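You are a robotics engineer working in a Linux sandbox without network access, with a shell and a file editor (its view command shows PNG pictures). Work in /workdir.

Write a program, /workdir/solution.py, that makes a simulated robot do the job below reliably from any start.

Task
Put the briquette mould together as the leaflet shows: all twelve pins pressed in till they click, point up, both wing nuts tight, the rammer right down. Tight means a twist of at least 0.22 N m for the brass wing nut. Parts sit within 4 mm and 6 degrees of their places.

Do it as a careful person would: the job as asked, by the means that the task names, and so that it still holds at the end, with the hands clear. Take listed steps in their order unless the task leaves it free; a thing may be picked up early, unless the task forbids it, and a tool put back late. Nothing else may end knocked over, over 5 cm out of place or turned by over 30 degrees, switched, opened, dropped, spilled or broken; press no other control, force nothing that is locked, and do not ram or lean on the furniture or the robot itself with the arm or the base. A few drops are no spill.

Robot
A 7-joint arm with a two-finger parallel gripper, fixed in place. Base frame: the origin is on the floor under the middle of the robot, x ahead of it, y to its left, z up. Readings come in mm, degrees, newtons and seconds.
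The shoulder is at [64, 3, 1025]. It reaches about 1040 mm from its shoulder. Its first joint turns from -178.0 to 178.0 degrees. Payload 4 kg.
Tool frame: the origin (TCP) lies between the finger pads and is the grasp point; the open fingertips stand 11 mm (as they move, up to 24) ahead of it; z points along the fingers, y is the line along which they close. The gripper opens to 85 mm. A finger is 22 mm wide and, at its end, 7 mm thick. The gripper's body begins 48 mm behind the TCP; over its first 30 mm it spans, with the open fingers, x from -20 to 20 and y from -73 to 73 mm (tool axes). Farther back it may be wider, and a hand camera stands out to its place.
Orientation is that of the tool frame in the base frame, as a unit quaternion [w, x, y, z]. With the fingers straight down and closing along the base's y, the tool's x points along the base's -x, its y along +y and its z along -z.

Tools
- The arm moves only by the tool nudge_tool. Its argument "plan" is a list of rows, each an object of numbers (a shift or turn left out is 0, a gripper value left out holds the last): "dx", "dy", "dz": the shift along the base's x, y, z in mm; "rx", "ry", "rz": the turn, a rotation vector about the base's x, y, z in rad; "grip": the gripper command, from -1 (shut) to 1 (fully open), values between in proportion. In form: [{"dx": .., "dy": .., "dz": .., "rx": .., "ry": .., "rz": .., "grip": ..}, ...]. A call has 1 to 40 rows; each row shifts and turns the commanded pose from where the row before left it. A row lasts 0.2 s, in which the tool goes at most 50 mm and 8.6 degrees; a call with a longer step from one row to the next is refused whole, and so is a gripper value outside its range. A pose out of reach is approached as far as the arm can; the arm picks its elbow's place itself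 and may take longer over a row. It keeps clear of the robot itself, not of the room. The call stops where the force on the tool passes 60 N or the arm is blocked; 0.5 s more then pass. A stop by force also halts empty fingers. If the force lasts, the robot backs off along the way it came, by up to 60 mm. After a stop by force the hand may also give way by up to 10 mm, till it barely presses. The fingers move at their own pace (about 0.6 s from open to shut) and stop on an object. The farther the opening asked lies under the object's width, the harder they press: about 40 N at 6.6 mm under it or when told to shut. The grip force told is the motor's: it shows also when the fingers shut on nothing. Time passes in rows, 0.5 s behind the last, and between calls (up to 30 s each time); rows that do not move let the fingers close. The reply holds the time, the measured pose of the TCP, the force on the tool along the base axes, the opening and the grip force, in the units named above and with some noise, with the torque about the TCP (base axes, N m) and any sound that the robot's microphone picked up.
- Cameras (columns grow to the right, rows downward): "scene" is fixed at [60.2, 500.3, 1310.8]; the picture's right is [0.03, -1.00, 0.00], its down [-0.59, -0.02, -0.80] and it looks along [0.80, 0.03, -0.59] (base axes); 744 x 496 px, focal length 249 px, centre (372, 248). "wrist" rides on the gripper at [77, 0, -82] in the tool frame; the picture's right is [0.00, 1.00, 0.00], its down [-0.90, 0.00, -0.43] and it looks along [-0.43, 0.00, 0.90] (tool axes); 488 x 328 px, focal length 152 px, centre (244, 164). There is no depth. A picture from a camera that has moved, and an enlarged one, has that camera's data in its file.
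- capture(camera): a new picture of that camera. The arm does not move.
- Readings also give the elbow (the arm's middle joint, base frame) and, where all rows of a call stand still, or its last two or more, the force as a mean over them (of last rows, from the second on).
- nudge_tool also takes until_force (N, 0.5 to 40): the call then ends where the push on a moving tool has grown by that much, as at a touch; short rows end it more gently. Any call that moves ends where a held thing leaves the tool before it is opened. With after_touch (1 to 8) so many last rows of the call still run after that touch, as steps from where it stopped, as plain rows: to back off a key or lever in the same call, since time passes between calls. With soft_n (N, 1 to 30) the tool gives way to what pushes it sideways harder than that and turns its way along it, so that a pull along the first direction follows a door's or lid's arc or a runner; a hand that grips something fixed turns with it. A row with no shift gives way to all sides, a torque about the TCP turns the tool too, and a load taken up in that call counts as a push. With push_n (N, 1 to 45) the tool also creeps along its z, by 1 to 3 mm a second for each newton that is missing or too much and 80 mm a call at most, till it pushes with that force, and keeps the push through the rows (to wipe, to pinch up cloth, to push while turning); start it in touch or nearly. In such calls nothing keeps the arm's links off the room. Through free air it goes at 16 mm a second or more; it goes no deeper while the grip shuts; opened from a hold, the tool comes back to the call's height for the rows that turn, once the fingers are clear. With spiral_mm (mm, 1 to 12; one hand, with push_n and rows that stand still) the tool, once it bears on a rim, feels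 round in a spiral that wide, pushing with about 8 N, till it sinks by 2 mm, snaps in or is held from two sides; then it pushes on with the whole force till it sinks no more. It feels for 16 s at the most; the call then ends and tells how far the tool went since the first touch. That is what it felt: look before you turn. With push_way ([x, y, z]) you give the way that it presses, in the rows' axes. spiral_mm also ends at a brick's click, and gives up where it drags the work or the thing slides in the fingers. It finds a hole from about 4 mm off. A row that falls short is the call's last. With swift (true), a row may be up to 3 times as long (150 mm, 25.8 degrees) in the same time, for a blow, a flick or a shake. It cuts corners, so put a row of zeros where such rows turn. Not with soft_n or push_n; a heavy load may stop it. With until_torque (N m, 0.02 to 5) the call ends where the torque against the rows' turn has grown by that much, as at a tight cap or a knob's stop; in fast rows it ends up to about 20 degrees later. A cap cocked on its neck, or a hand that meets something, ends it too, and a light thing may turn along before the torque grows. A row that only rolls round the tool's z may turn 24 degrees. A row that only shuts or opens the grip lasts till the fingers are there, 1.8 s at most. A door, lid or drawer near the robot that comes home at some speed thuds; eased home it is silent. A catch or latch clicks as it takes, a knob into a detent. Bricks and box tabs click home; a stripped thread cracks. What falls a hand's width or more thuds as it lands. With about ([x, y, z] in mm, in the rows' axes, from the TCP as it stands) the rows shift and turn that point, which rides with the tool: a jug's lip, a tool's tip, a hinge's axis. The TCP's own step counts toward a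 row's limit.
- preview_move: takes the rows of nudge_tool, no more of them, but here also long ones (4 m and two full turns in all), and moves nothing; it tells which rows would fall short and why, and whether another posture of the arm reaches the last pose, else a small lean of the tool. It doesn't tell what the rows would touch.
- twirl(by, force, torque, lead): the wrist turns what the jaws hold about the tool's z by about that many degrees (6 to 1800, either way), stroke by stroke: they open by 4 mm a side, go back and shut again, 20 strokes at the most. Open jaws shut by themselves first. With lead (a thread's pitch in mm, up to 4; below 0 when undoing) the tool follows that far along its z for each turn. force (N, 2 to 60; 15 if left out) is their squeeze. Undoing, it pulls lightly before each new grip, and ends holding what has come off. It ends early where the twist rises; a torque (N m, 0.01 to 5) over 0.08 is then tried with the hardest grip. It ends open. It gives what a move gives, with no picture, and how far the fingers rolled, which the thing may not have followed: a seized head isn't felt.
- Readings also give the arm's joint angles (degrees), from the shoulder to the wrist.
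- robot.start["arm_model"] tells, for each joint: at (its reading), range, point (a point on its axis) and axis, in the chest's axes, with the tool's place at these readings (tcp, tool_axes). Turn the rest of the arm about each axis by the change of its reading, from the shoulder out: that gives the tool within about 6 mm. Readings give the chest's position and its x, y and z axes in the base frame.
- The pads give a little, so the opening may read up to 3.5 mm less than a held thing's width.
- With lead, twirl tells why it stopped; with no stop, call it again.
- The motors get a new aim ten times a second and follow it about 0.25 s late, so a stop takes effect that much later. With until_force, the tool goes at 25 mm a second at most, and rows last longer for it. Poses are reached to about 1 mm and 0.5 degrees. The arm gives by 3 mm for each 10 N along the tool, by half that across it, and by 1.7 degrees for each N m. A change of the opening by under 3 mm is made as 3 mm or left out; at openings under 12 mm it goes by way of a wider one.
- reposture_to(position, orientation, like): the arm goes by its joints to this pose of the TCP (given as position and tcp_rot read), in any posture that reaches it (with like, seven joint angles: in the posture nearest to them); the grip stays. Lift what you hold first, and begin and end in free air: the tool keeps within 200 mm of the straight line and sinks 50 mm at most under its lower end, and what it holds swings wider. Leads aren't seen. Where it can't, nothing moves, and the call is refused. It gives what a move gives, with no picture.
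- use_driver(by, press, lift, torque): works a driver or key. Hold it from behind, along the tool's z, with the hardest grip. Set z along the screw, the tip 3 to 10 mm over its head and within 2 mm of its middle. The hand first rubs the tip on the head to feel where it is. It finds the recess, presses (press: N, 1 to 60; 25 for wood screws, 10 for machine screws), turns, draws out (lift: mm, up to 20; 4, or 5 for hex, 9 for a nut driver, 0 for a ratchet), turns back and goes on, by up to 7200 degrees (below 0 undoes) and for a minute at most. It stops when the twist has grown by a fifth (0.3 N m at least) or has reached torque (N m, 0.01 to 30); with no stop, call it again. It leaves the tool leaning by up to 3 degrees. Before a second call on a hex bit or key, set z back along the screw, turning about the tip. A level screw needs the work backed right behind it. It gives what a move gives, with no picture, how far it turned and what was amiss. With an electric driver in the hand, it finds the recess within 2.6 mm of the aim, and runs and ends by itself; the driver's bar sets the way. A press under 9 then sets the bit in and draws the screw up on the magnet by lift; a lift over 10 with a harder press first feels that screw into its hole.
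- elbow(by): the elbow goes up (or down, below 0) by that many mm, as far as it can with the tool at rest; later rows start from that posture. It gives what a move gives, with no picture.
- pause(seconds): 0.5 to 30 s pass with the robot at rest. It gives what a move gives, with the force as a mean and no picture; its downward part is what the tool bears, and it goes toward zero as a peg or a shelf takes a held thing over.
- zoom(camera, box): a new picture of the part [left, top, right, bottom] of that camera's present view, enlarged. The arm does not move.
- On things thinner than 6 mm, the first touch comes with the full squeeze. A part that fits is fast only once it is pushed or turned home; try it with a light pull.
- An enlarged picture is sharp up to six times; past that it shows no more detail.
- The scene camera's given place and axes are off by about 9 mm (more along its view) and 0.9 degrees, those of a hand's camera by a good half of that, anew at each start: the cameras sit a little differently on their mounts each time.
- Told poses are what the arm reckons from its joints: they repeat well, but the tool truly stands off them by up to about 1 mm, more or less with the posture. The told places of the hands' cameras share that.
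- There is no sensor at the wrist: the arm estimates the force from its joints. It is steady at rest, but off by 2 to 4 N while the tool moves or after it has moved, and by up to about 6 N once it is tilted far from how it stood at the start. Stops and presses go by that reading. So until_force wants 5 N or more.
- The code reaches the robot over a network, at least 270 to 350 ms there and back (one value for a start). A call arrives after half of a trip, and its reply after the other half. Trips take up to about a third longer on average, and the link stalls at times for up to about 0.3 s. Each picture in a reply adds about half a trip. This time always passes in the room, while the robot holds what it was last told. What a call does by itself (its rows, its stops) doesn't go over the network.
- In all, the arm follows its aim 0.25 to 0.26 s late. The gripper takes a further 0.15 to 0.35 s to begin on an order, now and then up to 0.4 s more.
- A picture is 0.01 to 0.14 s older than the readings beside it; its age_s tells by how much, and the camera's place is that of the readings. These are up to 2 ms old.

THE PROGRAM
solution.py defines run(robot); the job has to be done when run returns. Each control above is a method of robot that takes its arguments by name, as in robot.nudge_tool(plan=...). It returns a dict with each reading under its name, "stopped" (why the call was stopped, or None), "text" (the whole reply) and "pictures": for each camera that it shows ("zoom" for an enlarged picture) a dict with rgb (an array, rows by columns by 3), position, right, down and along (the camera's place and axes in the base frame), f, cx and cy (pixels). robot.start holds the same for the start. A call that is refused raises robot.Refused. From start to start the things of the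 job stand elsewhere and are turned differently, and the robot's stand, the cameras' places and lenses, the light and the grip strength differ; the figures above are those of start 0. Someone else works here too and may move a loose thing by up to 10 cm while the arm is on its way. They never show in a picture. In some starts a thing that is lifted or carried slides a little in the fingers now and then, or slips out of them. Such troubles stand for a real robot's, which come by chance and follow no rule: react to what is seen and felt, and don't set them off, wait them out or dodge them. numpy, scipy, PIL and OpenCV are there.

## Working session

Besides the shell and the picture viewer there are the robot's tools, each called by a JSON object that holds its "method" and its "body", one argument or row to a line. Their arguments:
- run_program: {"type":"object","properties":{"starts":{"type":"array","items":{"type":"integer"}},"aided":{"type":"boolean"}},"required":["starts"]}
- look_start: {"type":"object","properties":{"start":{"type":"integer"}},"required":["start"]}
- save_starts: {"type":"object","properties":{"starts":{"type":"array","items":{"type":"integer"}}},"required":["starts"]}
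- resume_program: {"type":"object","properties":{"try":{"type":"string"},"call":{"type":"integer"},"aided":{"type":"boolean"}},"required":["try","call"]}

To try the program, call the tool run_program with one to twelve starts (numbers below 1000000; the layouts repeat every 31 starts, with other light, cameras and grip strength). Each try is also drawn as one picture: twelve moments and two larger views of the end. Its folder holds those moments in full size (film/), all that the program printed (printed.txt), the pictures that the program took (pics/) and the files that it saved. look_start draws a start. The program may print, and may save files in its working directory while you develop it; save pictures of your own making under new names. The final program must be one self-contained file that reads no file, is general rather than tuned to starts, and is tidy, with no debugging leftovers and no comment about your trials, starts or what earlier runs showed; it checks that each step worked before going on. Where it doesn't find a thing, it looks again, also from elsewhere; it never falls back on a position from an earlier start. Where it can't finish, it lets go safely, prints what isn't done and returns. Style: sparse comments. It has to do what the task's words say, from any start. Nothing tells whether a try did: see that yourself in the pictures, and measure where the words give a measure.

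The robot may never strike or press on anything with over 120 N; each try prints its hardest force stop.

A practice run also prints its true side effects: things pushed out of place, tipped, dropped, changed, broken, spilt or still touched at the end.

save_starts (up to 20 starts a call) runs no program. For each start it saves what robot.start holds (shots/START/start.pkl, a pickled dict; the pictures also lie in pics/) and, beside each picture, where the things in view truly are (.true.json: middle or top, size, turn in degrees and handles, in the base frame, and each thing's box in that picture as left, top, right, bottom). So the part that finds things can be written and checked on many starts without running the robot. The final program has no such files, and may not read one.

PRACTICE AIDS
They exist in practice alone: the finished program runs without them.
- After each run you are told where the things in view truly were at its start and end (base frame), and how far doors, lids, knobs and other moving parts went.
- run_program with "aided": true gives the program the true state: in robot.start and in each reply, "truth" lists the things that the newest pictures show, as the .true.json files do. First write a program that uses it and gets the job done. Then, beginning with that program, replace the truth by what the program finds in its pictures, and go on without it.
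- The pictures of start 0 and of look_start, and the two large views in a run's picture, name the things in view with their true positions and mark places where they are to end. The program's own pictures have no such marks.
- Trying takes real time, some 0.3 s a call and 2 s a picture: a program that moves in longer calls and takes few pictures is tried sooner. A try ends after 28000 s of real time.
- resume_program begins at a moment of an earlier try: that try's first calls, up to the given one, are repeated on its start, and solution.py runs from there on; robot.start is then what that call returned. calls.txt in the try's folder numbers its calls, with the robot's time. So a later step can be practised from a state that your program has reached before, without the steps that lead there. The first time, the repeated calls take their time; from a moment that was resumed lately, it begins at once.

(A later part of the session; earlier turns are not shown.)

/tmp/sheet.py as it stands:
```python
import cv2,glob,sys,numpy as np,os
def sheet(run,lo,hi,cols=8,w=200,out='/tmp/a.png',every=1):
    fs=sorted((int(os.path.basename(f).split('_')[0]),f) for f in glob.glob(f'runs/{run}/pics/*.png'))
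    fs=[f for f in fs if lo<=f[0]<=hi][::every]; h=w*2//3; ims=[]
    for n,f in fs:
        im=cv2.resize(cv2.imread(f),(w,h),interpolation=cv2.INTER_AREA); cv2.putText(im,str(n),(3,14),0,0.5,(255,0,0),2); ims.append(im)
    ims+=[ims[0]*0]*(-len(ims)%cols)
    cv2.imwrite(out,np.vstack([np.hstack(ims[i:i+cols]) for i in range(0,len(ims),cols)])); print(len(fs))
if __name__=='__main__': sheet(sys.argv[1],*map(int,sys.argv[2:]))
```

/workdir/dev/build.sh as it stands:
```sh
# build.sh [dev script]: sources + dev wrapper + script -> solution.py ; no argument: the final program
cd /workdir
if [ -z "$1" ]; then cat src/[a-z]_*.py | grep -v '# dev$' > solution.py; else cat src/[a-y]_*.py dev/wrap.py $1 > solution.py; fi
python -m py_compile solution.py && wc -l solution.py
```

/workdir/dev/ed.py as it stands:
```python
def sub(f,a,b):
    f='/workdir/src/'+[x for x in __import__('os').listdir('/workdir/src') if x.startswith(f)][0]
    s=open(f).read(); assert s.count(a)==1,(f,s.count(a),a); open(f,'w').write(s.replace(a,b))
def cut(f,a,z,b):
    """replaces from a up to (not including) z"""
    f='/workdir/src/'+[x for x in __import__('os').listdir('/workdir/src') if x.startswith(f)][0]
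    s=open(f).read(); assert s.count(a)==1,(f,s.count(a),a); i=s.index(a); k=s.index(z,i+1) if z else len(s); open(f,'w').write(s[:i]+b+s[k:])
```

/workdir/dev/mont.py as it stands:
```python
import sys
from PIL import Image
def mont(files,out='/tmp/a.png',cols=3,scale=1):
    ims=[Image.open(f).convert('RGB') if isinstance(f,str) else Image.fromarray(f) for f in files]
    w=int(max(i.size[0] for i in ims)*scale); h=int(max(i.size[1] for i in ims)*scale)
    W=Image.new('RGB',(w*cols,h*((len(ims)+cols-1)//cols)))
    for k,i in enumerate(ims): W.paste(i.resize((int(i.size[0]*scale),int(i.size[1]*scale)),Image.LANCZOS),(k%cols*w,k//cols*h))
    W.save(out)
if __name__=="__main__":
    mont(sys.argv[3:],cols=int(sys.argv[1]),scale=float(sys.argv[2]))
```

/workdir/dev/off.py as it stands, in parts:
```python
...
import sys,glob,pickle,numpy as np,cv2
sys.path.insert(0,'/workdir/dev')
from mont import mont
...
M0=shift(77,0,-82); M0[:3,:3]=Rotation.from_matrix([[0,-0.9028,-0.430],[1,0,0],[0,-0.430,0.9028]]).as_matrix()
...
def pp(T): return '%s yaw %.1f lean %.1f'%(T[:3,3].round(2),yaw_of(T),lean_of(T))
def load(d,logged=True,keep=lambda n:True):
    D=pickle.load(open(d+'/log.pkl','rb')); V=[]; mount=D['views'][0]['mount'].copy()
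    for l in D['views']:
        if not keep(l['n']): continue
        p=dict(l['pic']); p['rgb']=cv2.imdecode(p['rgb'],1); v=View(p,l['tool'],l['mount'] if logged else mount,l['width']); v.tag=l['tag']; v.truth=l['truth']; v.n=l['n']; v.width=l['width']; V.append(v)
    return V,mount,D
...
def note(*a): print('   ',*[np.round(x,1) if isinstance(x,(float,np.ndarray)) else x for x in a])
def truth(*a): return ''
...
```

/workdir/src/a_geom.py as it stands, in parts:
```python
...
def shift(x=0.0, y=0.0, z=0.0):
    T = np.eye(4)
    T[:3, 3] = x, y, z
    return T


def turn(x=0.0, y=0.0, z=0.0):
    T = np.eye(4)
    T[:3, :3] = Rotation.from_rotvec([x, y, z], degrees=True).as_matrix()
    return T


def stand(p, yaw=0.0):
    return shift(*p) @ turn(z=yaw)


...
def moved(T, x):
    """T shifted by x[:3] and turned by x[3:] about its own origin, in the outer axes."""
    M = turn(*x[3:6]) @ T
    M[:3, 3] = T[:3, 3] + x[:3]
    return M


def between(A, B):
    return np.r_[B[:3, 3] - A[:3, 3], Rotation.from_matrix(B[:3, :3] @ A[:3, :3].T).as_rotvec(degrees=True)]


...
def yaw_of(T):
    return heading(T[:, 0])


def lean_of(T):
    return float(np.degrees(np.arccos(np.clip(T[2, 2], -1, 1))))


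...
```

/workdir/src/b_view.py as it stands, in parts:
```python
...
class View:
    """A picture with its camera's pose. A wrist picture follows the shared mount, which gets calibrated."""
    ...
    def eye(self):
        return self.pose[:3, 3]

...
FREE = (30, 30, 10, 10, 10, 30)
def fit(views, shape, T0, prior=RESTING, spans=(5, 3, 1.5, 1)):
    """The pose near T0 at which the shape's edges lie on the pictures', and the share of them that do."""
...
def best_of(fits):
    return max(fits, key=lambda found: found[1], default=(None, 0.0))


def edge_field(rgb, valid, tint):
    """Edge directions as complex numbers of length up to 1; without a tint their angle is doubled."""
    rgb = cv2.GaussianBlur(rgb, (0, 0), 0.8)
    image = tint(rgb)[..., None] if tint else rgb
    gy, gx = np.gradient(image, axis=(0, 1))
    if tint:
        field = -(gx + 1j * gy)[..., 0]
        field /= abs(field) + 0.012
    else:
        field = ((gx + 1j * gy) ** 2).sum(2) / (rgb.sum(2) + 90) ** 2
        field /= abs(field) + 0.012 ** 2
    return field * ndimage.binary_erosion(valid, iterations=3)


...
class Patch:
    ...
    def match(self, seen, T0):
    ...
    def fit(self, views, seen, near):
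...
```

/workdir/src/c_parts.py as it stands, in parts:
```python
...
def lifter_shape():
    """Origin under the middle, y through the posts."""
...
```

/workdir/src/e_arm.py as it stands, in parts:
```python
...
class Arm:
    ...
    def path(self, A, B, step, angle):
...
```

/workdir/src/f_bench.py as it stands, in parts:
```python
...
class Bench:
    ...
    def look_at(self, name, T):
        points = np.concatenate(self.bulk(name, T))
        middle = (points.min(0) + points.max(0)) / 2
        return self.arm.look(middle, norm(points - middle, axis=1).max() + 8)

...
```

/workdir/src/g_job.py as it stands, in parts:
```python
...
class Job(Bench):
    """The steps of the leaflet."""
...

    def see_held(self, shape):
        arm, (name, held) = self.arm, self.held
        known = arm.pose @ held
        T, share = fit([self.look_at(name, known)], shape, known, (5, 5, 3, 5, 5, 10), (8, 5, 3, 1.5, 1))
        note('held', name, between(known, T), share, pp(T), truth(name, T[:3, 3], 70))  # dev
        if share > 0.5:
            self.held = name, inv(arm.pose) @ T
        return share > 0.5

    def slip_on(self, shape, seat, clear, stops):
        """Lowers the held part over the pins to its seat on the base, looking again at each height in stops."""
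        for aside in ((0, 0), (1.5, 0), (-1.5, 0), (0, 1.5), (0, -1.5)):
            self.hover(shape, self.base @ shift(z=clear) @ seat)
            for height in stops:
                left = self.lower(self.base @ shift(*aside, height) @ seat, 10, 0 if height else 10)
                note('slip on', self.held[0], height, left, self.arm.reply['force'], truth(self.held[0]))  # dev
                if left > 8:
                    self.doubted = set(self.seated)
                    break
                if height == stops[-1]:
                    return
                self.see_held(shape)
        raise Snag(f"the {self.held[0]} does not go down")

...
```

View /tmp/a.png

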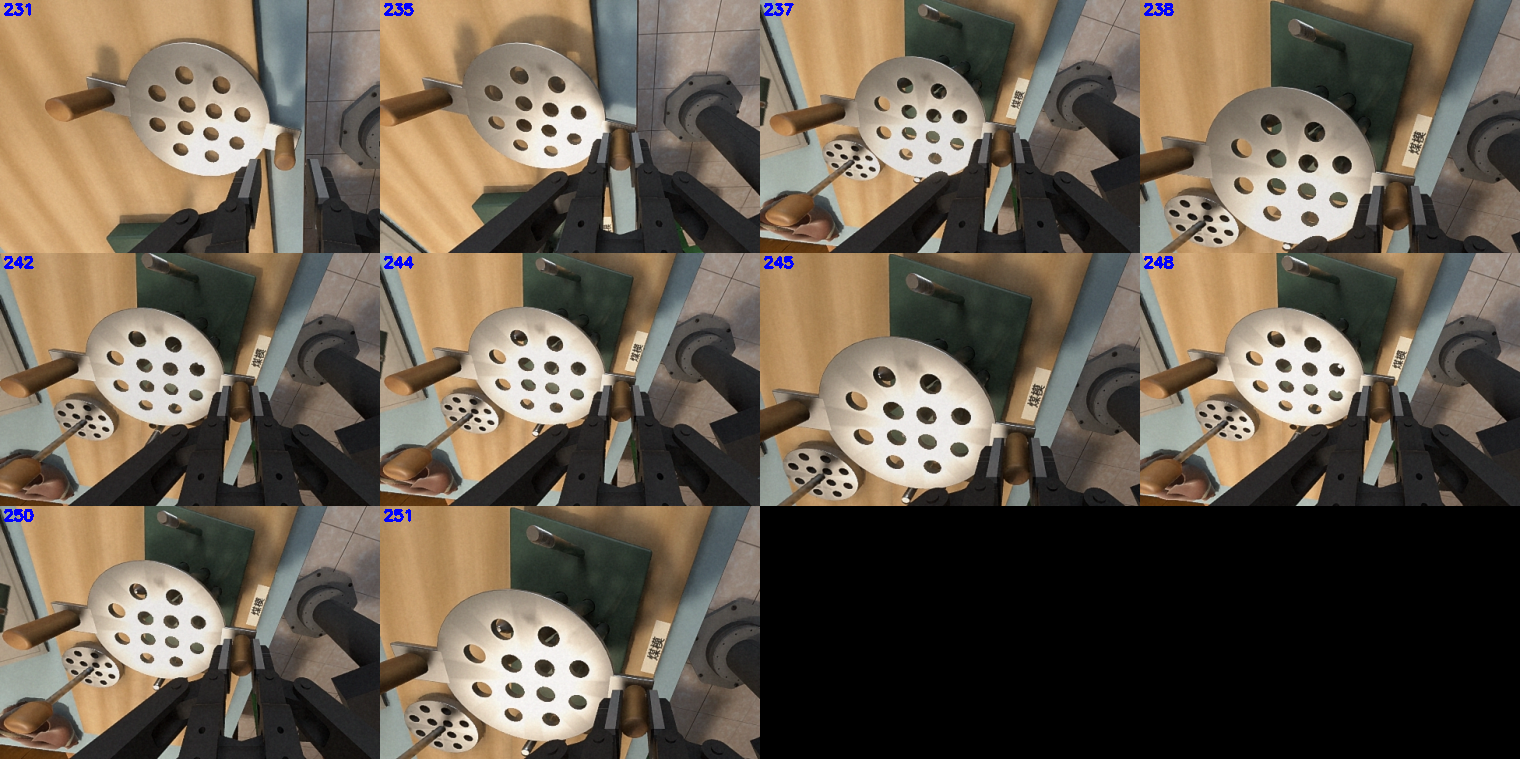

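```bash
cd /workdir; sh dev/build.sh; cat > /tmp/t1.py <<'EOF'
import sys,json,glob,cv2,numpy as np
sys.path.insert(0,'/workdir'); from solution import *
np.set_printoptions(precision=1,suppress=True,linewidth=200)
def pic(run,n):
    f=glob.glob(f'/workdir/runs/{run}/pics/{n:03d}_*.png')[0]; d=json.load(open(f[:-3]+'json')); d['rgb']=cv2.imread(f)[...,::-1].copy(); return d
print(json.load(open(glob.glob('/workdir/runs/041_start30/pics/235_*.json')[0])))
EOF
python /tmp/t1.py; python /tmp/sheet.py 041_start22 560 760 10 150
```

```text
2337 solution.py
{'position': [642.7, 61.1, 889.1], 'right': [-0.7353, -0.6778, 0.0036], 'down': [-0.6113, 0.6654, 0.4284], 'along': [-0.2928, 0.3128, -0.9035], 'f': 193.5, 'cx': 310.2, 'cy': 147.5, 'age_s': 0.024}
74
```

View /tmp/a.png

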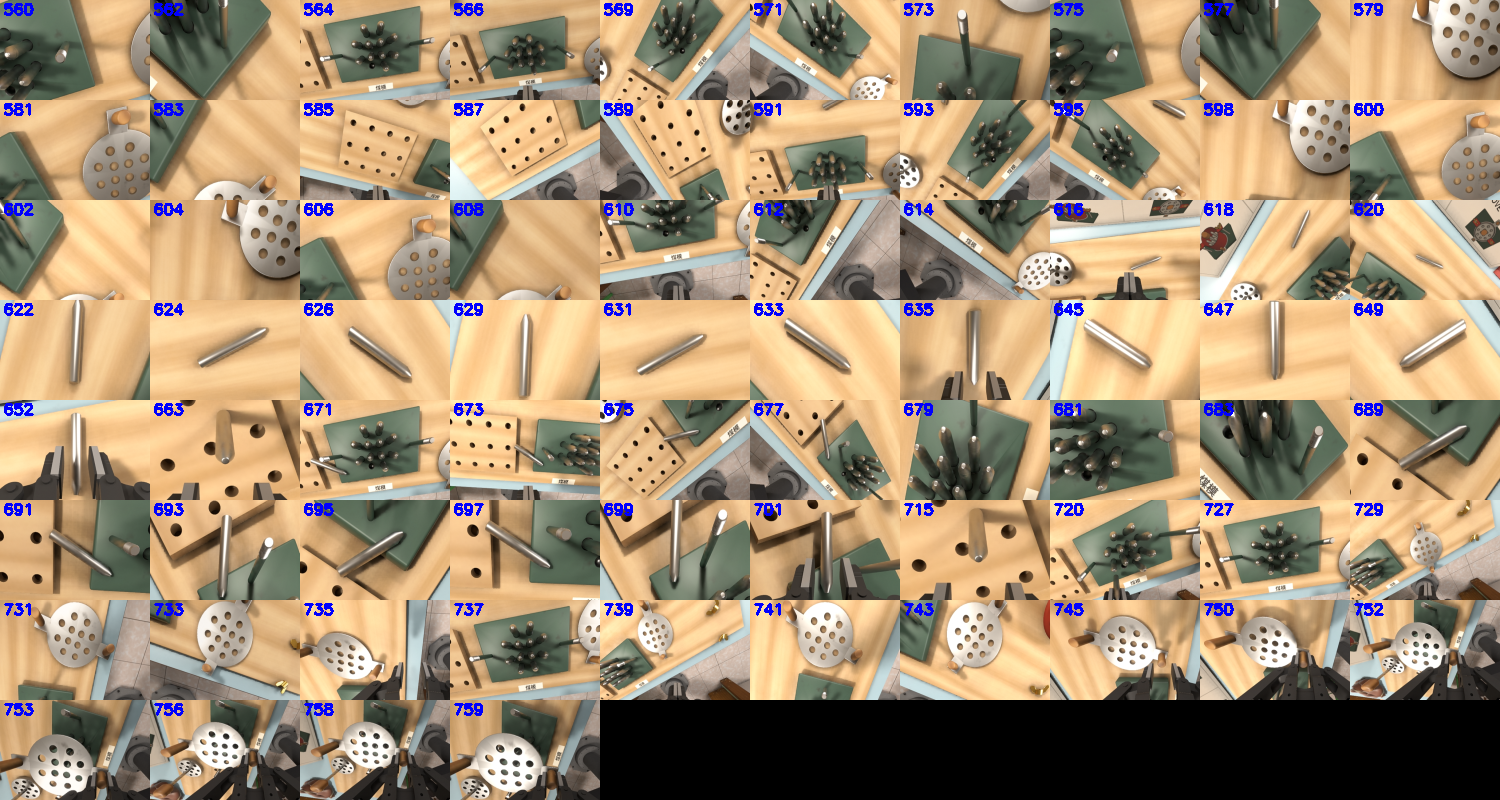

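```bash
cd /workdir; cat >> /tmp/t1.py <<'EOF'
shape=lifter_shape()
def best(v,T0):
    out=[]
    for a in range(-24,25,6):
        for lx in (-8,0,8):
            for ly in (-8,0,8):
                out.append(fit([v],shape,moved(T0,np.r_[0,0,0,lx,ly,a]),(20,20,20,15,15,15),(8,5,3,1.5,1)))
    return best_of(out)
for run,n0,ns,T0 in (('041_start30',235,(237,242,244,248,250,256,263),stand([655,153.6,768],118)),('041_start22',750,(752,756,758),None)):
    v=View(pic(run,n0))
    if T0 is None: T0=v.told@C
    T,s=best(v,T0); C=inv(v.told)@T; print(run,n0,T[:3,3],round(yaw_of(T),1),round(lean_of(T),1),s)
    K=C
    for n in ns:
        v=View(pic(run,n)); known=v.told@K
        A,sa=fit([v],shape,known,(5,5,3,5,5,10),(8,5,3,1.5,1))
        B,sb=best(v,known)
        print(n,'prog',between(known,A),round(sa,2),'best',between(known,B),round(sb,2),B[:3,3],round(yaw_of(B),1),round(lean_of(B),1))
        if sa>0.5: K=inv(v.told)@A
EOF
python /tmp/t1.py | tail -n +2
```

```text
041_start30 235 [656.  153.4 768.8] 117.7 0.1 0.8064517378807068
237 prog [-0.3 -1.1  2.9 -3.7 -2.5 -1.9] 0.15 best [ 0.1 -2.3  6.9 -1.7 10.9 12.8] 0.27 [538.1 352.  863.6] 147.0 10.8
242 prog [ 0.6 -1.6  5.  -1.2  3.3  0.1] 0.24 best [-6.   5.7 -1.8  0.3 -0.5  5.4] 0.73 [533.4 359.9 836.7] 140.1 1.6
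244 prog [ 1.2 -3.6  7.5 -2.7  0.9  0.1] 0.24 best [-6.3  5.5 -3.   0.   0.   5.3] 0.79 [531.8 358.2 852.8] 140.0 0.3
248 prog [ 1.4 -2.   5.9 -1.4  4.1  0.4] 0.22 best [-5.5  5.3 -2.2 -2.7 -4.1  5. ] 0.39 [535.6 359.  835.3] 139.6 5.1
250 prog [ 0.9 -1.9  6.7 -2.8  1.8 -0.1] 0.2 best [-6.2  5.5 -2.2 -0.1 -0.2  5.4] 0.81 [532.3 359.2 853.2] 140.0 0.8
256 prog [ 1.2 -2.6  7.3 -3.   1.6  0.2] 0.23 best [-6.2  5.4 -2.2 -0.6 -0.9  5.3] 0.55 [531.6 359.5 854.1] 140.4 1.0
263 prog [ 1.  -2.3  6.9 -2.5  1.9  0.3] 0.22 best [-6.2  5.7 -2.1 -0.4 -1.1  5.3] 0.54 [532.3 359.2 854.3] 139.9 1.1
041_start22 750 [647.3 204.4 767. ] 119.4 11.9 0.23724772036075592
752 prog [ 0.7  1.7  0.8 -3.5  0.4  0.9] 0.16 best [ -1.5   0.2  -0.1 -11.8   1.4  13.2] 0.22 [499.6 316.5 855.3] 146.0 10.1
756 prog [ 1.   1.4  2.   0.6 -2.7 -0.1] 0.17 best [-6.8  6.1 -8.8 -9.2 -7.9  6.6] 0.56 [494.6 322.  828.8] 140.8 0.7
758 prog [ 0.6  2.9 -0.8  3.5  3.   0.4] 0.14 best [ -4.7   2.   -2.  -13.2 -11.6   7.1] 0.26 [496.3 317.5 852.5] 141.3 5.5
```

```bash
cd /workdir; python - <<'EOF'
import sys; sys.path.insert(0,'/workdir/dev')
from ed import *
cut('g_', '''    def see_held(self, shape):''', '''    def slip_on(''', '''    def see_held(self, shape):
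        """Measures how the part sits in the fingers, in which it may have slid or turned."""
        arm, (name, held) = self.arm, self.held
        T, share = fit_held(self.look_at(name, arm.pose @ held), shape, arm.pose, held)
        note('held', name, between(arm.pose @ held, T), share, pp(T), truth(name, T[:3, 3], 70))  # dev
        if share > 0.5:
            self.held = name, inv(arm.pose) @ T

''')
sub('b_', '''def edge_field(''', '''def fit_held(view, shape, tool, held):
    """Like fit, for a part that had the pose held in the tool's frame. If it matches badly there, slides are tried."""
    def from_there(slide):
        return fit([view], shape, tool @ slide @ held, (5, 5, 3, 5, 5, 10), (8, 5, 3, 1.5, 1))
    first = from_there(np.eye(4))
    if first[1] > 0.6:
        return first
    slides = [shift(x, 0, z) @ turn(0, pitch, roll) for x, z in ((0, 2), (0, 8), (-6, 2), (6, 2))
              for pitch in (0, -7, 7) for roll in (0, -5, 5, -10, 10)]
    other = best_of(map(from_there, slides))
    return other if other[1] > first[1] + 0.15 else first


def edge_field(''')
EOF
grep -n "see_held" src/*.py | cut -c1-120; sh dev/build.sh; cat dev/off.py | head -60; cat runs/0[34]*_start*/notes.txt | grep -E "\] held (lifter|barrel|rammer)" | sed -E 's/.*held ([a-z]+) \[[^]]*\] ([0-9.]+).*/\1 \2/' | awk '{n[$1]++; if($2<=0.6) a[$1]=a[$1]" "$2} END{for(k in n) print k,n[k],a[k]}'
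```

```text
src/g_job.py:119:            self.see_held(solid)
src/g_job.py:144:        self.see_held(shape)
src/g_job.py:146:        self.see_held(shape)
src/g_job.py:149:    def see_held(self, shape):
src/g_job.py:169:                self.see_held(shape)
src/g_job.py:551:            self.see_held(self.SHAPES["barrel"])
src/g_job.py:629:            self.see_held(NUT)
2349 solution.py
# offline helpers: loads the sources, turns old logs into Views
import sys,glob,pickle,numpy as np,cv2
sys.path.insert(0,'/workdir/dev')
from mont import mont
np.set_printoptions(precision=2,suppress=True,linewidth=200)
for _f in sorted(glob.glob('/workdir/src/[a-y]_*.py')): exec(compile(open(_f).read(),_f,'exec'))
M0=shift(77,0,-82); M0[:3,:3]=Rotation.from_matrix([[0,-0.9028,-0.430],[1,0,0],[0,-0.430,0.9028]]).as_matrix()
def oldviews(f):
    L=pickle.load(open(f,'rb')); mount=M0.copy(); out=[]
    for l in L:
        v=View(l['pic']); tool=v.told@inv(M0); b=tool[:3,3]-l['r']['position']; out.append((l,tool,b))
    b=np.mean([o[2] for o in out],0); V=[]
    for l,tool,_ in out:
        tool[:3,3]-=b; v=View(l['pic'],tool,mount,l['r']['gripper_width']); v.tag=l['tag']; v.truth=l['z'].get('truth'); V.append(v)
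    return V,mount
def draw(v,shape=None,T=None,k=2,span=None):
    im=cv2.resize(np.clip(v.rgb*(0.6+0.4*v.free[...,None]),0,255).astype(np.uint8),None,fx=k,fy=k,interpolation=cv2.INTER_CUBIC)
    if shape is not None:
        P=shape.seen_from(apply(inv(T),v.eye))[0]
        for u in v.project(apply(T,P)): cv2.circle(im,tuple(np.clip(((u+.5)*k-.5)*16,-1e6,1e6).astype(int)),18,(255,0,255),-1,cv2.LINE_AA,4)
    return im
def ortho(v,T,half,ppm=4,grid=10):
    g=(np.arange(int(2*half*ppm))+.5)/ppm-half; U,W=np.meshgrid(g,-g)
    o=np.clip(v.sample(v.rgb,v.project(apply(T,np.stack([U,W,0*U],-1)))),0,255).astype(np.uint8).copy()
    for a in range(-int(half)//grid*grid,int(half)+1,grid):
        for b in range(-int(half)//grid*grid,int(half)+1,grid): cv2.circle(o,(int((a+half)*ppm),int((half-b)*ppm)),2 if a%(5*grid)==0 and b%(5*grid)==0 else 1,(255,0,255),-1)
    return o
def tr(v,name): return [t for t in v.truth if name in t['name']]
def pp(T): return '%s yaw %.1f lean %.1f'%(T[:3,3].round(2),yaw_of(T),lean_of(T))
def load(d,logged=True,keep=lambda n:True):
    D=pickle.load(open(d+'/log.pkl','rb')); V=[]; mount=D['views'][0]['mount'].copy()
    for l in D['views']:
        if not keep(l['n']): continue
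        p=dict(l['pic']); p['rgb']=cv2.imdecode(p['rgb'],1); v=View(p,l['tool'],l['mount'] if logged else mount,l['width']); v.tag=l['tag']; v.truth=l['truth']; v.n=l['n']; v.width=l['width']; V.append(v)
    return V,mount,D
SURVEY=['runs/009_start%d'%s for s in (0,2,3,5,6,8,9,11,14,16,17,19)]
def survey(d):
    V,mount,D=load(d,False); C=[v for v in V if v.tag=='cal']; T=D['state']['B']; sh=base_shape()
    T,q=calibrate(C,sh,T,mount); dz=D['state']['touch']-tip_ahead(0)-T[2,3]; mount[2,3]-=dz; T[2,3]+=dz
    C+=[v for v in V if v.tag in('over','area','rack')][:4]; T,q=calibrate(C,sh,T,mount)
    dz=D['state']['touch']-tip_ahead(0)-T[2,3]; mount[2,3]-=dz; T[2,3]+=dz
    G={}
    for v in V: G.setdefault(v.tag,[]).append(v)
    return G,T,q
def tpose(v,name,z=747):
    t=tr(v,name)[0]; return stand(t['centre'][:2]+[z],t['yaw'])
def note(*a): print('   ',*[np.round(x,1) if isinstance(x,(float,np.ndarray)) else x for x in a])
def truth(*a): return ''
def fakejob(d):
    G,B,q=survey(d); j=Job.__new__(Job); a=j.arm=Arm.__new__(Arm); a.shoulder=np.array([60,0,1025.]); a.aim=down(B[:3,3]+[0,0,150],45); a.mount=M0
    j.things={'base':B,'board':B@shift(0,60,-20),'rack':B@shift(-233.7,-4.8,65)}; j.seated=list(range(12)); j.fitted=set(); j.held=None; j.lost_at={}; j.put_off={}; j.tried=[]
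    for n in ('lifter','barrel','rammer'):
        v=G[n][0]; j.things[n]=fit(G[n],Job.SHAPES[n],search([v],Job.SHAPES[n],tpose(v,n)[:3,3],110)[0][0],FREE,(8,5,3,1.5,1))[0]
    return j,G
import time,os
class Stop(Exception): pass
def jobat(d,cp,keep=lambda n:True):
    V,mount,D=load(d,keep=keep); n,(a,dd)=D['state']['cp'][cp]; j=Job.__new__(Job); j.__dict__.update(dd); j.arm=Arm.__new__(Arm); j.arm.__dict__.update(a); j.tried=[]
    return j,V
barrel 109  0.59 0.58 0.58 0.6 0.59 0.54 0.5 0.58 0.6
rammer 78  0.59
lifter 74 
```

```bash
cd /workdir; cat > /tmp/t2.py <<'EOF'
exec(open('/workdir/dev/off.py').read())
import re,json
def pic(run,n):
    f=glob.glob(f'/workdir/runs/{run}/pics/{n:03d}_*.png')[0]; d=json.load(open(f[:-3]+'json')); d['rgb']=cv2.imread(f)[...,::-1].copy(); return d
def wv(run,n):
    p=pic(run,n); return View(p,View(p).told@inv(M0),M0,16)
sh=lifter_shape(); v=wv('041_start30',235); T=fit([v],sh,stand([656,153.4,768.8],117.7),FREE)[0]; H=inv(v.tool)@T
for run,ns in (('041_start30',(237,242,244,250,256)),('041_start22',(750,752,756,758))):
    for n in ns:
        v=wv(run,n); t=time.time(); A,s=fit_held(v,sh,v.tool,H); print(run,n,between(v.tool@H,A),round(s,2),round(time.time()-t,1))
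rng=np.random.default_rng(1); res={}
for d in sorted(glob.glob('runs/033_start*'))+['runs/038_start50']:
    rows={}
    for l in open(d+'/notes.txt'):
        m=re.match(r'\[(\d+) \d+\] held (lifter|barrel|rammer) \[.*?\] ([\d.]+) \[(.*?)\] y(\S+) l(\S+)',l)
        if m: rows[int(m[1])]=(m[2],float(m[3]),np.array(m[4].split(),float),float(m[5]))
    V,_,_=load(d,keep=lambda n:n in rows)
    for v in V:
        name,s0,p,yaw=rows[v.n]; sh=Job.SHAPES[name]
        T,s=fit([v],sh,stand(p,yaw),(5,5,3,5,5,10),(8,5,3,1.5,1))
        if s<0.5: continue
        H=inv(v.tool)@T; A,sa=fit_held(v,sh,v.tool,H)
        r=res.setdefault(name,dict(n=0,jump=0,old=0,new=0,wrong=0,oldwrong=0)); r['jump']+=norm(between(T,A))>2
        S=shift(rng.uniform(-4,4),0,rng.uniform(0,8))@turn(0,rng.uniform(-8,8),rng.uniform(-9,9)*(name!='barrel'))
        K=inv(S)@H; O,so=fit([v],sh,v.tool@K,(5,5,3,5,5,10),(8,5,3,1.5,1)); A,sa=fit_held(v,sh,v.tool,K)
        good=lambda X: norm(between(T,X)[:2])<2 and norm(between(T,X)[3:])<3
        r['n']+=1; r['old']+=so>0.5 and good(O); r['new']+=sa>0.5 and good(A); r['wrong']+=sa>0.5 and not good(A); r['oldwrong']+=so>0.5 and not good(O)
print(res)
EOF
time python /tmp/t2.py
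```

```text
041_start30 237 [-8.12  6.38 -4.53  4.39  6.79  4.85] 0.9 1.4
041_start30 242 [-5.99  5.83 -2.04  0.37 -0.58  5.31] 0.81 1.4
041_start30 244 [-6.27  5.38 -2.9  -0.07  0.02  5.29] 0.88 1.3
041_start30 250 [-6.16  5.41 -2.17 -0.15 -0.18  5.42] 0.89 1.3
041_start30 256 [-6.27  5.27 -2.13 -0.21  0.06  5.47] 0.88 1.4
041_start22 750 [-3.57 -1.83 -7.06  0.11  0.15 -0.08] 0.72 1.4
041_start22 752 [-11.46   3.94 -11.7    4.74   7.45   5.27] 0.7 1.3
041_start22 756 [ -9.35   3.74 -10.07  -0.03   0.03   6.03] 0.64 1.3
041_start22 758 [ -9.49   3.58 -10.36   0.15   0.14   6.01] 0.66 1.3
{'lifter': {'n': 22, 'jump': np.int64(0), 'old': np.int64(6), 'new': np.int64(22), 'wrong': 0, 'oldwrong': 0}, 'barrel': {'n': 42, 'jump': np.int64(0), 'old': np.int64(28), 'new': np.int64(39), 'wrong': 3, 'oldwrong': 5}, 'rammer': {'n': 23, 'jump': np.int64(0), 'old': np.int64(12), 'new': np.int64(23), 'wrong': 0, 'oldwrong': 0}}
real	1m7.076s
user	1m5.857s
sys	0m0.449s
```

```bash
cd /workdir; cat runs/0[234]*_start*/notes.txt | grep SNAG | sed -E 's/^\[[0-9 ]+\] //; s/(pin|nut) [0-9]+/\1/' | sort | uniq -c | sort -rn; python /tmp/sheet.py 041_start30 470 640 10 150
```

```text
     88 SNAG the pin slipped from the fingers
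     38 SNAG the nut slipped from the fingers
     32 SNAG the hand was stopped on its way
     21 SNAG the lifter slipped from the fingers
     13 SNAG the pin met something on its way
      9 SNAG the rammer slipped from the fingers
      9 SNAG the barrel slipped from the fingers
      5 SNAG a pin did not find its hole
      4 SNAG the base was not seen in its place
      3 SNAG the rammer does not go down
      3 SNAG the base has moved
      1 SNAG the barrel does not go down
      1 SNAG a wing nut was not seen on its stud
22
```

View /tmp/a.png

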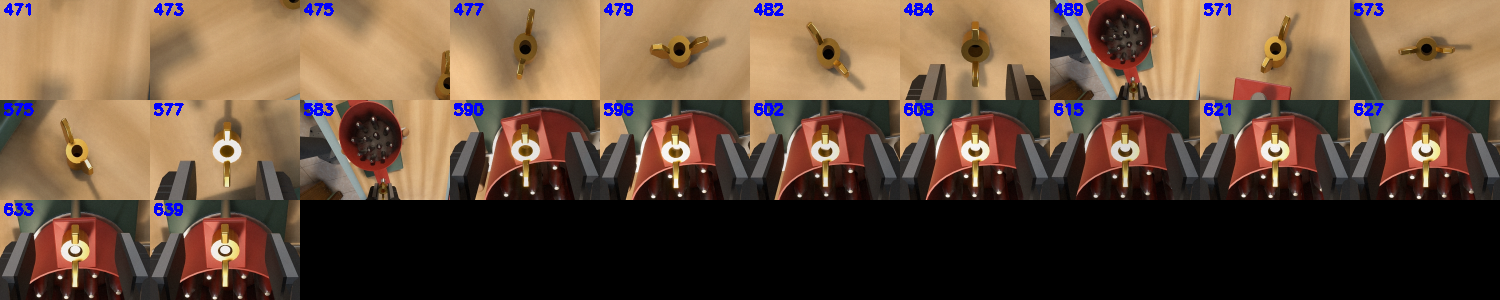

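```bash
cd /workdir; python - <<'EOF'
import cv2,glob,json,numpy as np
ims=[]
for n in (489,583):
    f=glob.glob(f'runs/041_start30/pics/{n}_*.png')[0]; d=json.load(open(f[:-3]+'json')); im=cv2.imread(f); print(d)
    cx,cy=d['cx'],d['cy']+d['f']*0.22
    M=np.array([[d['f']/1100,0,cx-330*d['f']/1100],[0,d['f']/1100,cy-260*d['f']/1100]])
    ims.append(cv2.warpAffine(im,M,(660,520),flags=cv2.WARP_INVERSE_MAP|cv2.INTER_CUBIC))
cv2.imwrite('/tmp/a.png',np.hstack(ims))
EOF
grep -l "did not find its hole" runs/0[234]*_start*/notes.txt
```

```text
{'position': [559.5, 363.4, 979.1], 'right': [0.8744, 0.4852, -0.0008], 'down': [0.4387, -0.7898, 0.4287], 'along': [0.2073, -0.3752, -0.9035], 'f': 224.9, 'cx': 273.5, 'cy': 242.3, 'age_s': 0.036}
{'position': [556.3, 364.6, 980.4], 'right': [0.8738, 0.4861, 0.0041], 'down': [0.4374, -0.7898, 0.43], 'along': [0.2122, -0.3739, -0.9028], 'f': 226.5, 'cx': 272.3, 'cy': 244.0, 'age_s': 0.051}
runs/025_start5/notes.txt
```

View /tmp/a.png

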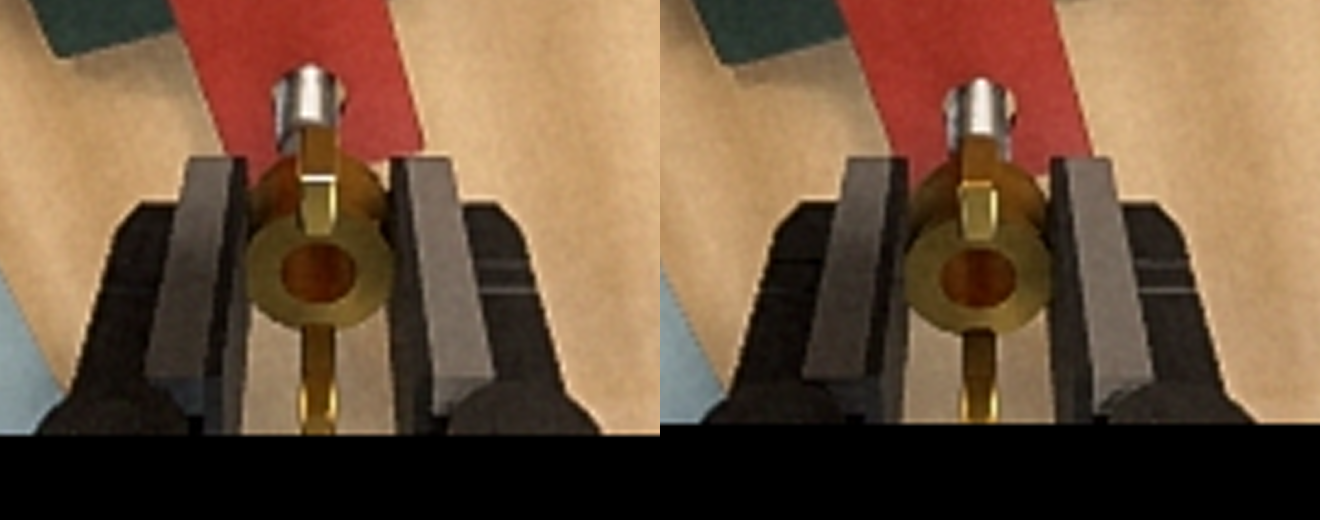

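```bash
cd /workdir; python - <<'EOF'
L=[l.split() for l in open('runs/041_start30/calls.txt')]
z=[int(l[0]) for l in L if l[3]!='nudge_tool']
for a,b in zip(z,z[1:]):
    if b-a>40 and a>350: print(a,b); print(' '.join('%s:%.1f'%(L[k][0],float(L[k][1])-float(L[k-1][1])) for k in range(a-3,b)))
EOF
cat > solution.py <<'EOF'
def run(robot):
    r=robot.start; print(r['position'],r['tcp_rot'],r['gripper_width'],r['force'],r['moment'],r['stopped'])
    r=robot.zoom(camera='wrist',box=[204,170,285,224]); print([(t['name'],t['centre'],t['yaw'],t['tilt']) for t in r['truth'] if 'nut' in t['name'] or 'foot' in t['name'] or 'barrel' in t['name']])
EOF
```

```text
435 513
433:1.5 434:4.9 435:0.3 436:1.4 437:1.8 438:4.2 439:2.6 440:5.8 441:1.2 442:1.7 443:4.2 444:2.6 445:5.7 446:1.2 447:1.7 448:4.2 449:2.6 450:6.0 451:1.2 452:1.7 453:4.2 454:2.7 455:5.8 456:1.1 457:1.7 458:4.2 459:2.6 460:5.8 461:1.2 462:1.7 463:4.2 464:2.6 465:5.8 466:1.2 467:1.6 468:4.3 469:2.7 470:5.8 471:1.2 472:1.7 473:4.2 474:2.6 475:5.7 476:1.2 477:1.7 478:4.2 479:2.6 480:5.8 481:1.2 482:1.7 483:4.2 484:2.6 485:5.8 486:1.2 487:1.6 488:4.2 489:2.6 490:5.8 491:1.2 492:1.5 493:4.2 494:2.6 495:5.8 496:1.2 497:1.7 498:4.2 499:2.7 500:5.8 501:1.2 502:1.7 503:4.1 504:2.6 505:5.8 506:3.9 507:1.2 508:2.2 509:1.4 510:1.6 511:1.4 512:6.8 513:0.3
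```

{"method": "resume_program", "body": {
  "try": "runs/041_start30",
  "call": 438,
  "aided": true
}}

```text
start 30: the program ran to its end; ended at 952 s after 1 calls; force stops 0; side effects: bm nut1 is still touched; picture: runs/043_start30/film.png
truly, at the start (base frame, mm): briquette lifter middle [655.0, 154.0, 767.0], turned -62.0 degrees; mould barrel middle [923.0, 170.0, 784.0], turned -31.0 degrees; coal rammer middle [517.0, 609.0, 805.0], turned 51.0 degrees; core pin middle [286.0, 527.0, 789.0], turned -45.0 degrees; core pin middle [317.0, 496.0, 789.0], turned -45.0 degrees; core pin middle [348.0, 465.0, 789.0], turned -45.0 degrees; core pin middle [380.0, 434.0, 789.0], turned -45.0 degrees; core pin middle [322.0, 562.0, 789.0], turned -45.0 degrees; core pin middle [353.0, 531.0, 789.0], turned -45.0 degrees; core pin middle [384.0, 500.0, 789.0], turned -45.0 degrees; core pin middle [415.0, 469.0, 789.0], turned -45.0 degrees; core pin middle [357.0, 598.0, 789.0], turned -45.0 degrees; core pin middle [388.0, 567.0, 789.0], turned -45.0 degrees; core pin middle [419.0, 535.0, 789.0], turned -45.0 degrees; core pin middle [450.0, 504.0, 789.0], turned -45.0 degrees; brass wing nut middle [794.0, 41.0, 755.0], turned 132.0 degrees
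truly, at the end (base frame, mm): briquette lifter middle [537.0, 354.0, 787.0], turned -45.0 degrees; mould barrel middle [538.0, 355.0, 809.0], turned -46.0 degrees; coal rammer middle [517.0, 609.0, 805.0], turned 51.0 degrees; core pin middle [552.0, 321.0, 794.0], turned -47.0 degrees; core pin middle [552.0, 388.0, 794.0], turned -43.0 degrees; core pin middle [523.0, 354.0, 794.0], turned -45.0 degrees; core pin middle [553.0, 354.0, 794.0], turned -45.0 degrees; core pin middle [524.0, 321.0, 794.0], turned -42.0 degrees; core pin middle [524.0, 388.0, 794.0], turned -46.0 degrees; core pin middle [538.0, 339.0, 794.0], turned -45.0 degrees; core pin middle [538.0, 369.0, 794.0], turned -45.0 degrees; core pin middle [504.0, 340.0, 794.0], turned -47.0 degrees; core pin middle [572.0, 340.0, 794.0], turned -42.0 degrees; core pin middle [572.0, 368.0, 794.0], turned -47.0 degrees; brass wing nut middle [594.0, 298.0, 870.0], turned -60.0 degrees; briquette mould foot middle [537.0, 354.0, 803.0], turned -45.0 degrees
[593.6, 297.7, 886.0] [0.0, 0.867, -0.498, 0.002] 16.8 [0.7, -0.2, 1.2] [-0.09, 0.04, 0.09] None
[('mould barrel', [538.0, 355.0, 809.0], -46.0, 0), ('brass wing nut', [594.0, 298.0, 870.0], -60.0, 0)]
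```

```bash
cd /workdir; cat runs/0[234]*_start*/notes.txt | grep "\] stud" | awk '{print $5}' | sort | uniq -c; grep "\] stud" runs/0[234]*_start*/notes.txt | grep False | cut -c1-140 | head -20; grep -h "\] stud" runs/033*/notes.txt | cut -c1-100 | head -20; python - <<'EOF'
import pickle,numpy as np
D=pickle.load(open('runs/038_start50/log.pkl','rb'))
import re
ns=[int(re.match(r'\[(\d+)',l)[1]) for l in open('runs/038_start50/notes.txt') if '] stud' in l]
for n0 in ns:
  for n,name,kw,r in D['calls']:
    if n0-4<=n<=n0+3: print(n,name,len(kw.get('plan',[])),r['position'],r['force'],r['moment'],(r['stopped'] or '')[:30],r.get('heard'),[t['centre'] for t in r.get('truth') or [] if 'nut' in t['name']])
EOF
```

```text
     23 False
     82 True
runs/027_start15/notes.txt:[624 1442] stud -0.49 False 11.8 [0.3, 2.6, -1.5] 16.8
runs/029_start0/notes.txt:[536 1216] stud -0.58 False 12.3 [-0.2, -0.8, 0.1] 16.8
runs/029_start19/notes.txt:[477 1082] stud 0.48 False 11.6 [-0.1, -0.2, -0.2] 16.8
runs/029_start19/notes.txt:[482 1098] stud 0.78 False 11.6 [-0.8, -0.6, -0.9] 16.8
runs/032_start31/notes.txt:[431 993] stud -0.47 False 11.3 [0.6, 0.2, -1.7] 16.7
runs/032_start31/notes.txt:[436 1009] stud -0.27 False 11.0 [-1.2, 3.0, -1.1] 16.7
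runs/033_start32/notes.txt:[434 989] stud -0.46 False 11.5 [0.0, -1.5, -1.0] 16.9
runs/033_start32/notes.txt:[439 1004] stud 0.24 False 11.6 [-0.8, 0.2, -1.5] 16.9
runs/033_start41/notes.txt:[511 1166] stud -0.29 False 11.5 [-1.8, 0.8, -4.0] 16.8
runs/033_start41/notes.txt:[516 1181] stud -0.49 False 11.5 [-1.1, -0.9, -2.6] 16.8
runs/033_start41/notes.txt:[521 1197] stud 0.51 False 12.2 [-1.9, 0.7, -2.6] 16.8
runs/033_start41/notes.txt:[526 1212] stud 0.21 False 12.0 [-1.3, -0.9, -2.9] 16.8
runs/033_start44/notes.txt:[415 977] stud -0.77 False 11.4 [-1.1, 0.6, 0.1] 16.8
runs/033_start44/notes.txt:[420 993] stud -1.17 False 12.4 [-0.3, 0.1, 1.0] 16.8
runs/033_start46/notes.txt:[445 976] stud -0.29 False 11.6 [0.8, 0.0, -0.6] 16.7
runs/033_start46/notes.txt:[450 992] stud -0.19 False 11.6 [1.5, 1.1, 0.1] 16.7
runs/033_start46/notes.txt:[455 1007] stud -0.59 False 12.4 [1.4, 1.2, -0.1] 16.7
runs/037_start67/notes.txt:[334 823] stud -0.15 False 11.3 [0.1, 1.6, 1.1] 16.8
runs/037_start67/notes.txt:[339 839] stud -0.35 False 11.9 [0.8, 0.8, 0.8] 16.8
runs/037_start73/notes.txt:[340 790] stud -0.77 False 11.5 [-1.4, 1.1, 0.7] 16.4
[322 712] stud -5.33 True 0.1 [0.4, 0.5, 0.1] 16.9
[434 989] stud -0.46 False 11.5 [0.0, -1.5, -1.0] 16.9
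[439 1004] stud 0.24 False 11.6 [-0.8, 0.2, -1.5] 16.9
[444 1020] stud -5.16 True 0.1 [0.0, 0.0, -0.8] 16.9
[324 706] stud -5.51 True 0.0 [-4.2, 0.8, -1.0] 16.6
[468 1074] stud -5.44 True 0.0 [-3.6, 1.6, -0.9] 16.6
[320 727] stud -5.82 True 0.0 [0.6, 0.3, -2.1] 16.8
[434 1026] stud -6.46 True 0.0 [-0.8, -1.6, -2.3] 16.8
[316 708] stud -6.06 True 0.0 [0.9, 0.6, 0.1] 16.8
[423 964] stud -4.8 True 0.0 [0.1, 2.8, 1.0] 16.8
[321 725] stud -5.63 True 0.0 [0.8, -2.0, 0.6] 16.8
[441 1026] stud -5.85 True 0.0 [-1.7, -1.7, -2.6] 16.8
[324 738] stud -6.63 True 0.0 [-1.0, -2.8, -0.4] 16.8
[446 1051] stud -5.66 True 0.0 [-2.3, 1.0, 0.8] 16.8
[364 784] stud -5.33 True 0.0 [-2.1, -1.9, -1.1] 15.6
[511 1166] stud -0.29 False 11.5 [-1.8, 0.8, -4.0] 16.8
[516 1181] stud -0.49 False 11.5 [-1.1, -0.9, -2.6] 16.8
[521 1197] stud 0.51 False 12.2 [-1.9, 0.7, -2.6] 16.8
[526 1212] stud 0.21 False 12.0 [-1.3, -0.9, -2.9] 16.8
[531 1228] stud -6.09 True 0.0 [-2.4, -0.5, -0.4] 15.6Traceback (most recent call last):
  File "<stdin>", line 7, in <module>
KeyError: 'position'
```

```bash
cd /workdir; cat runs/0[234]*_start*/notes.txt | grep "\] stud" | awk '{printf "%s%s ", ($5=="True"?"T":"F"), $4}'; echo; python - <<'EOF'
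import pickle,numpy as np,re,glob
np.set_printoptions(precision=1,suppress=True,linewidth=200)
for d in ('runs/033_start41','runs/033_start46','runs/033_start32','runs/033_start44'):
    D=pickle.load(open(d+'/log.pkl','rb')); C={c[0]:c for c in D['calls']}; p0=None; last=-99
    L=open(d+'/notes.txt').read().split('\n')
    for k,l in enumerate(L):
        if '] stud' in l and ('False' in l or 'False' in L[k-1]):
            n=int(re.match(r'\[(\d+)',l)[1]); r=C[n-2][3]; q=C[n-1][3]
            if 'False' not in L[k-1]: p0=np.array(r['position']); print(d,L[k-1][:60])
            print('  ',n,np.array(r['position'])-p0,r['force'],'after twist',np.array(q['position'])-p0,q['force'],l.split()[3:5])
            if 'True' in l: print('   ',L[k+1][:90])
EOF
```

```text
T-5.21 T-5.46 T-5.42 T-5.19 T-5.5 T-4.52 T-4.05 T-6.0 T-7.06 T-6.67 T-6.17 T-5.47 T-6.33 T-6.7 T-5.46 T-5.65 T-5.88 T-6.31 T-4.63 T-4.65 T-4.87 T-6.14 T-4.73 T-4.93 F-0.49 T-5.1 F-0.58 T-4.63 T-5.15 T-4.34 T-4.98 T-5.19 F0.48 F0.78 T-4.82 T-5.32 F-0.47 F-0.27 T-5.97 T-5.98 T-5.84 T-6.43 T-6.61 T-7.52 T-6.95 T-6.51 T-6.2 T-5.99 T-5.64 T-4.62 T-4.76 T-6.12 T-5.86 T-5.33 F-0.46 F0.24 T-5.16 T-5.51 T-5.44 T-5.82 T-6.46 T-6.06 T-4.8 T-5.63 T-5.85 T-6.63 T-5.66 T-5.33 F-0.29 F-0.49 F0.51 F0.21 T-6.09 T-5.91 T-5.95 T-5.78 F-0.77 F-1.17 T-6.47 T-6.07 F-0.29 F-0.19 F-0.59 T-5.49 T-6.83 T-5.41 T-5.14 T-5.52 T-5.93 F-0.15 F-0.35 T-5.8 T-6.13 T-5.21 T-5.87 T-5.28 F-0.77 F-1.17 T-6.47 T-5.14 F0.47 F0.47 T-4.83 T-5.62 T-5.54 
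runs/033_start41 [507 1155] base [ 0.8 -0.8  0. ] 0.83
   511 [0. 0. 0.] [-0.5, 0.9, -3.0] after twist [-1.3  0.4  0.6] [-1.7, 1.0, -0.8] ['-0.29', 'False']
   516 [ 0.9  1.5 -0.2] [-0.6, -2.5, -0.1] after twist [-2.5 -1.8  0.5] [-2.1, 1.0, 1.4] ['-0.49', 'False']
   521 [-2.5  2.4  0.8] [-1.8, -0.5, -0.3] after twist [-0.9 -1.2  0.8] [-2.0, 0.2, -2.0] ['0.51', 'False']
   526 [-4.9  2.1  0.5] [-1.8, 1.9, -1.6] after twist [-1.2  1.5  0.5] [-0.8, 0.6, -1.3] ['0.21', 'False']
   531 [-1.5  1.3 -5.8] [0.6, 1.4, -2.2] after twist [-1.3  1.1 -6.2] [-1.8, -1.4, -1.1] ['-6.09', 'True']
    [534 1231] on stud 88.52 0.73 [ 0.4  0.2 25.3] 0.24
runs/033_start46 [441 966] base [ 0.9 -0.6  0.1] 0.9
   445 [0. 0. 0.] [0.4, 0.6, 2.2] after twist [ 0.2 -0.5  0. ] [0.1, 0.6, 0.0] ['-0.29', 'False']
   450 [1.5 1.5 0.1] [1.2, 0.0, 0.8] after twist [ 0.2 -2.8  0.4] [1.7, 0.8, 0.9] ['-0.19', 'False']
   455 [-0.4  1.7 -0.3] [-0.6, 1.5, 1.6] after twist [ 3.4 -2.2  0.2] [1.7, 1.0, 0.3] ['-0.59', 'False']
   460 [-1.1  1.  -5.2] [0.7, -0.2, 1.1] after twist [ 0.7  0.3 -6.1] [-6.2, -2.4, -1.3] ['-5.49', 'True']
    [463 1026] on stud 87.72 0.99 [0.2 0.1 0.9] 0.07
runs/033_start32 [430 978] base [ 1.  -1.   0.1] 0.89
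   434 [0. 0. 0.] [-0.4, -0.6, -1.4] after twist [-0.6  0.2  0.2] [0.8, -0.1, -1.0] ['-0.46', 'False']
   439 [3.1 2.1 0.7] [-0.5, -0.7, -0.6] after twist [-0.6 -1.5  0.9] [-0.2, 0.2, -1.6] ['0.24', 'False']
   444 [-0.5  0.6 -4.7] [0.3, 0.4, -0.1] after twist [-0.7  0.8 -5.5] [-0.4, 4.4, -2.7] ['-5.16', 'True']
    [447 1023] on stud 88.0 0.95 [ 0.3  0.2 -0.4] 0.03
runs/033_start44 [411 966] base [ 0.8 -0.7  0.2] 0.89
   415 [0. 0. 0.] [-0.7, 0.0, 1.3] after twist [0.3 0.5 0.5] [1.0, 0.9, 0.0] ['-0.77', 'False']
   420 [ 1.5  2.  -0.4] [-0.9, 0.0, 0.0] after twist [-1.  -1.1  0.2] [0.4, 0.4, 0.8] ['-1.17', 'False']
   425 [-0.5  1.5 -5.7] [1.2, -0.4, 2.0] after twist [-0.1  1.2 -6.6] [-3.9, 4.2, -1.5] ['-6.47', 'True']
    [428 1011] on stud 87.67 0.97 [0.2 0.2 0.2] 0.09
```

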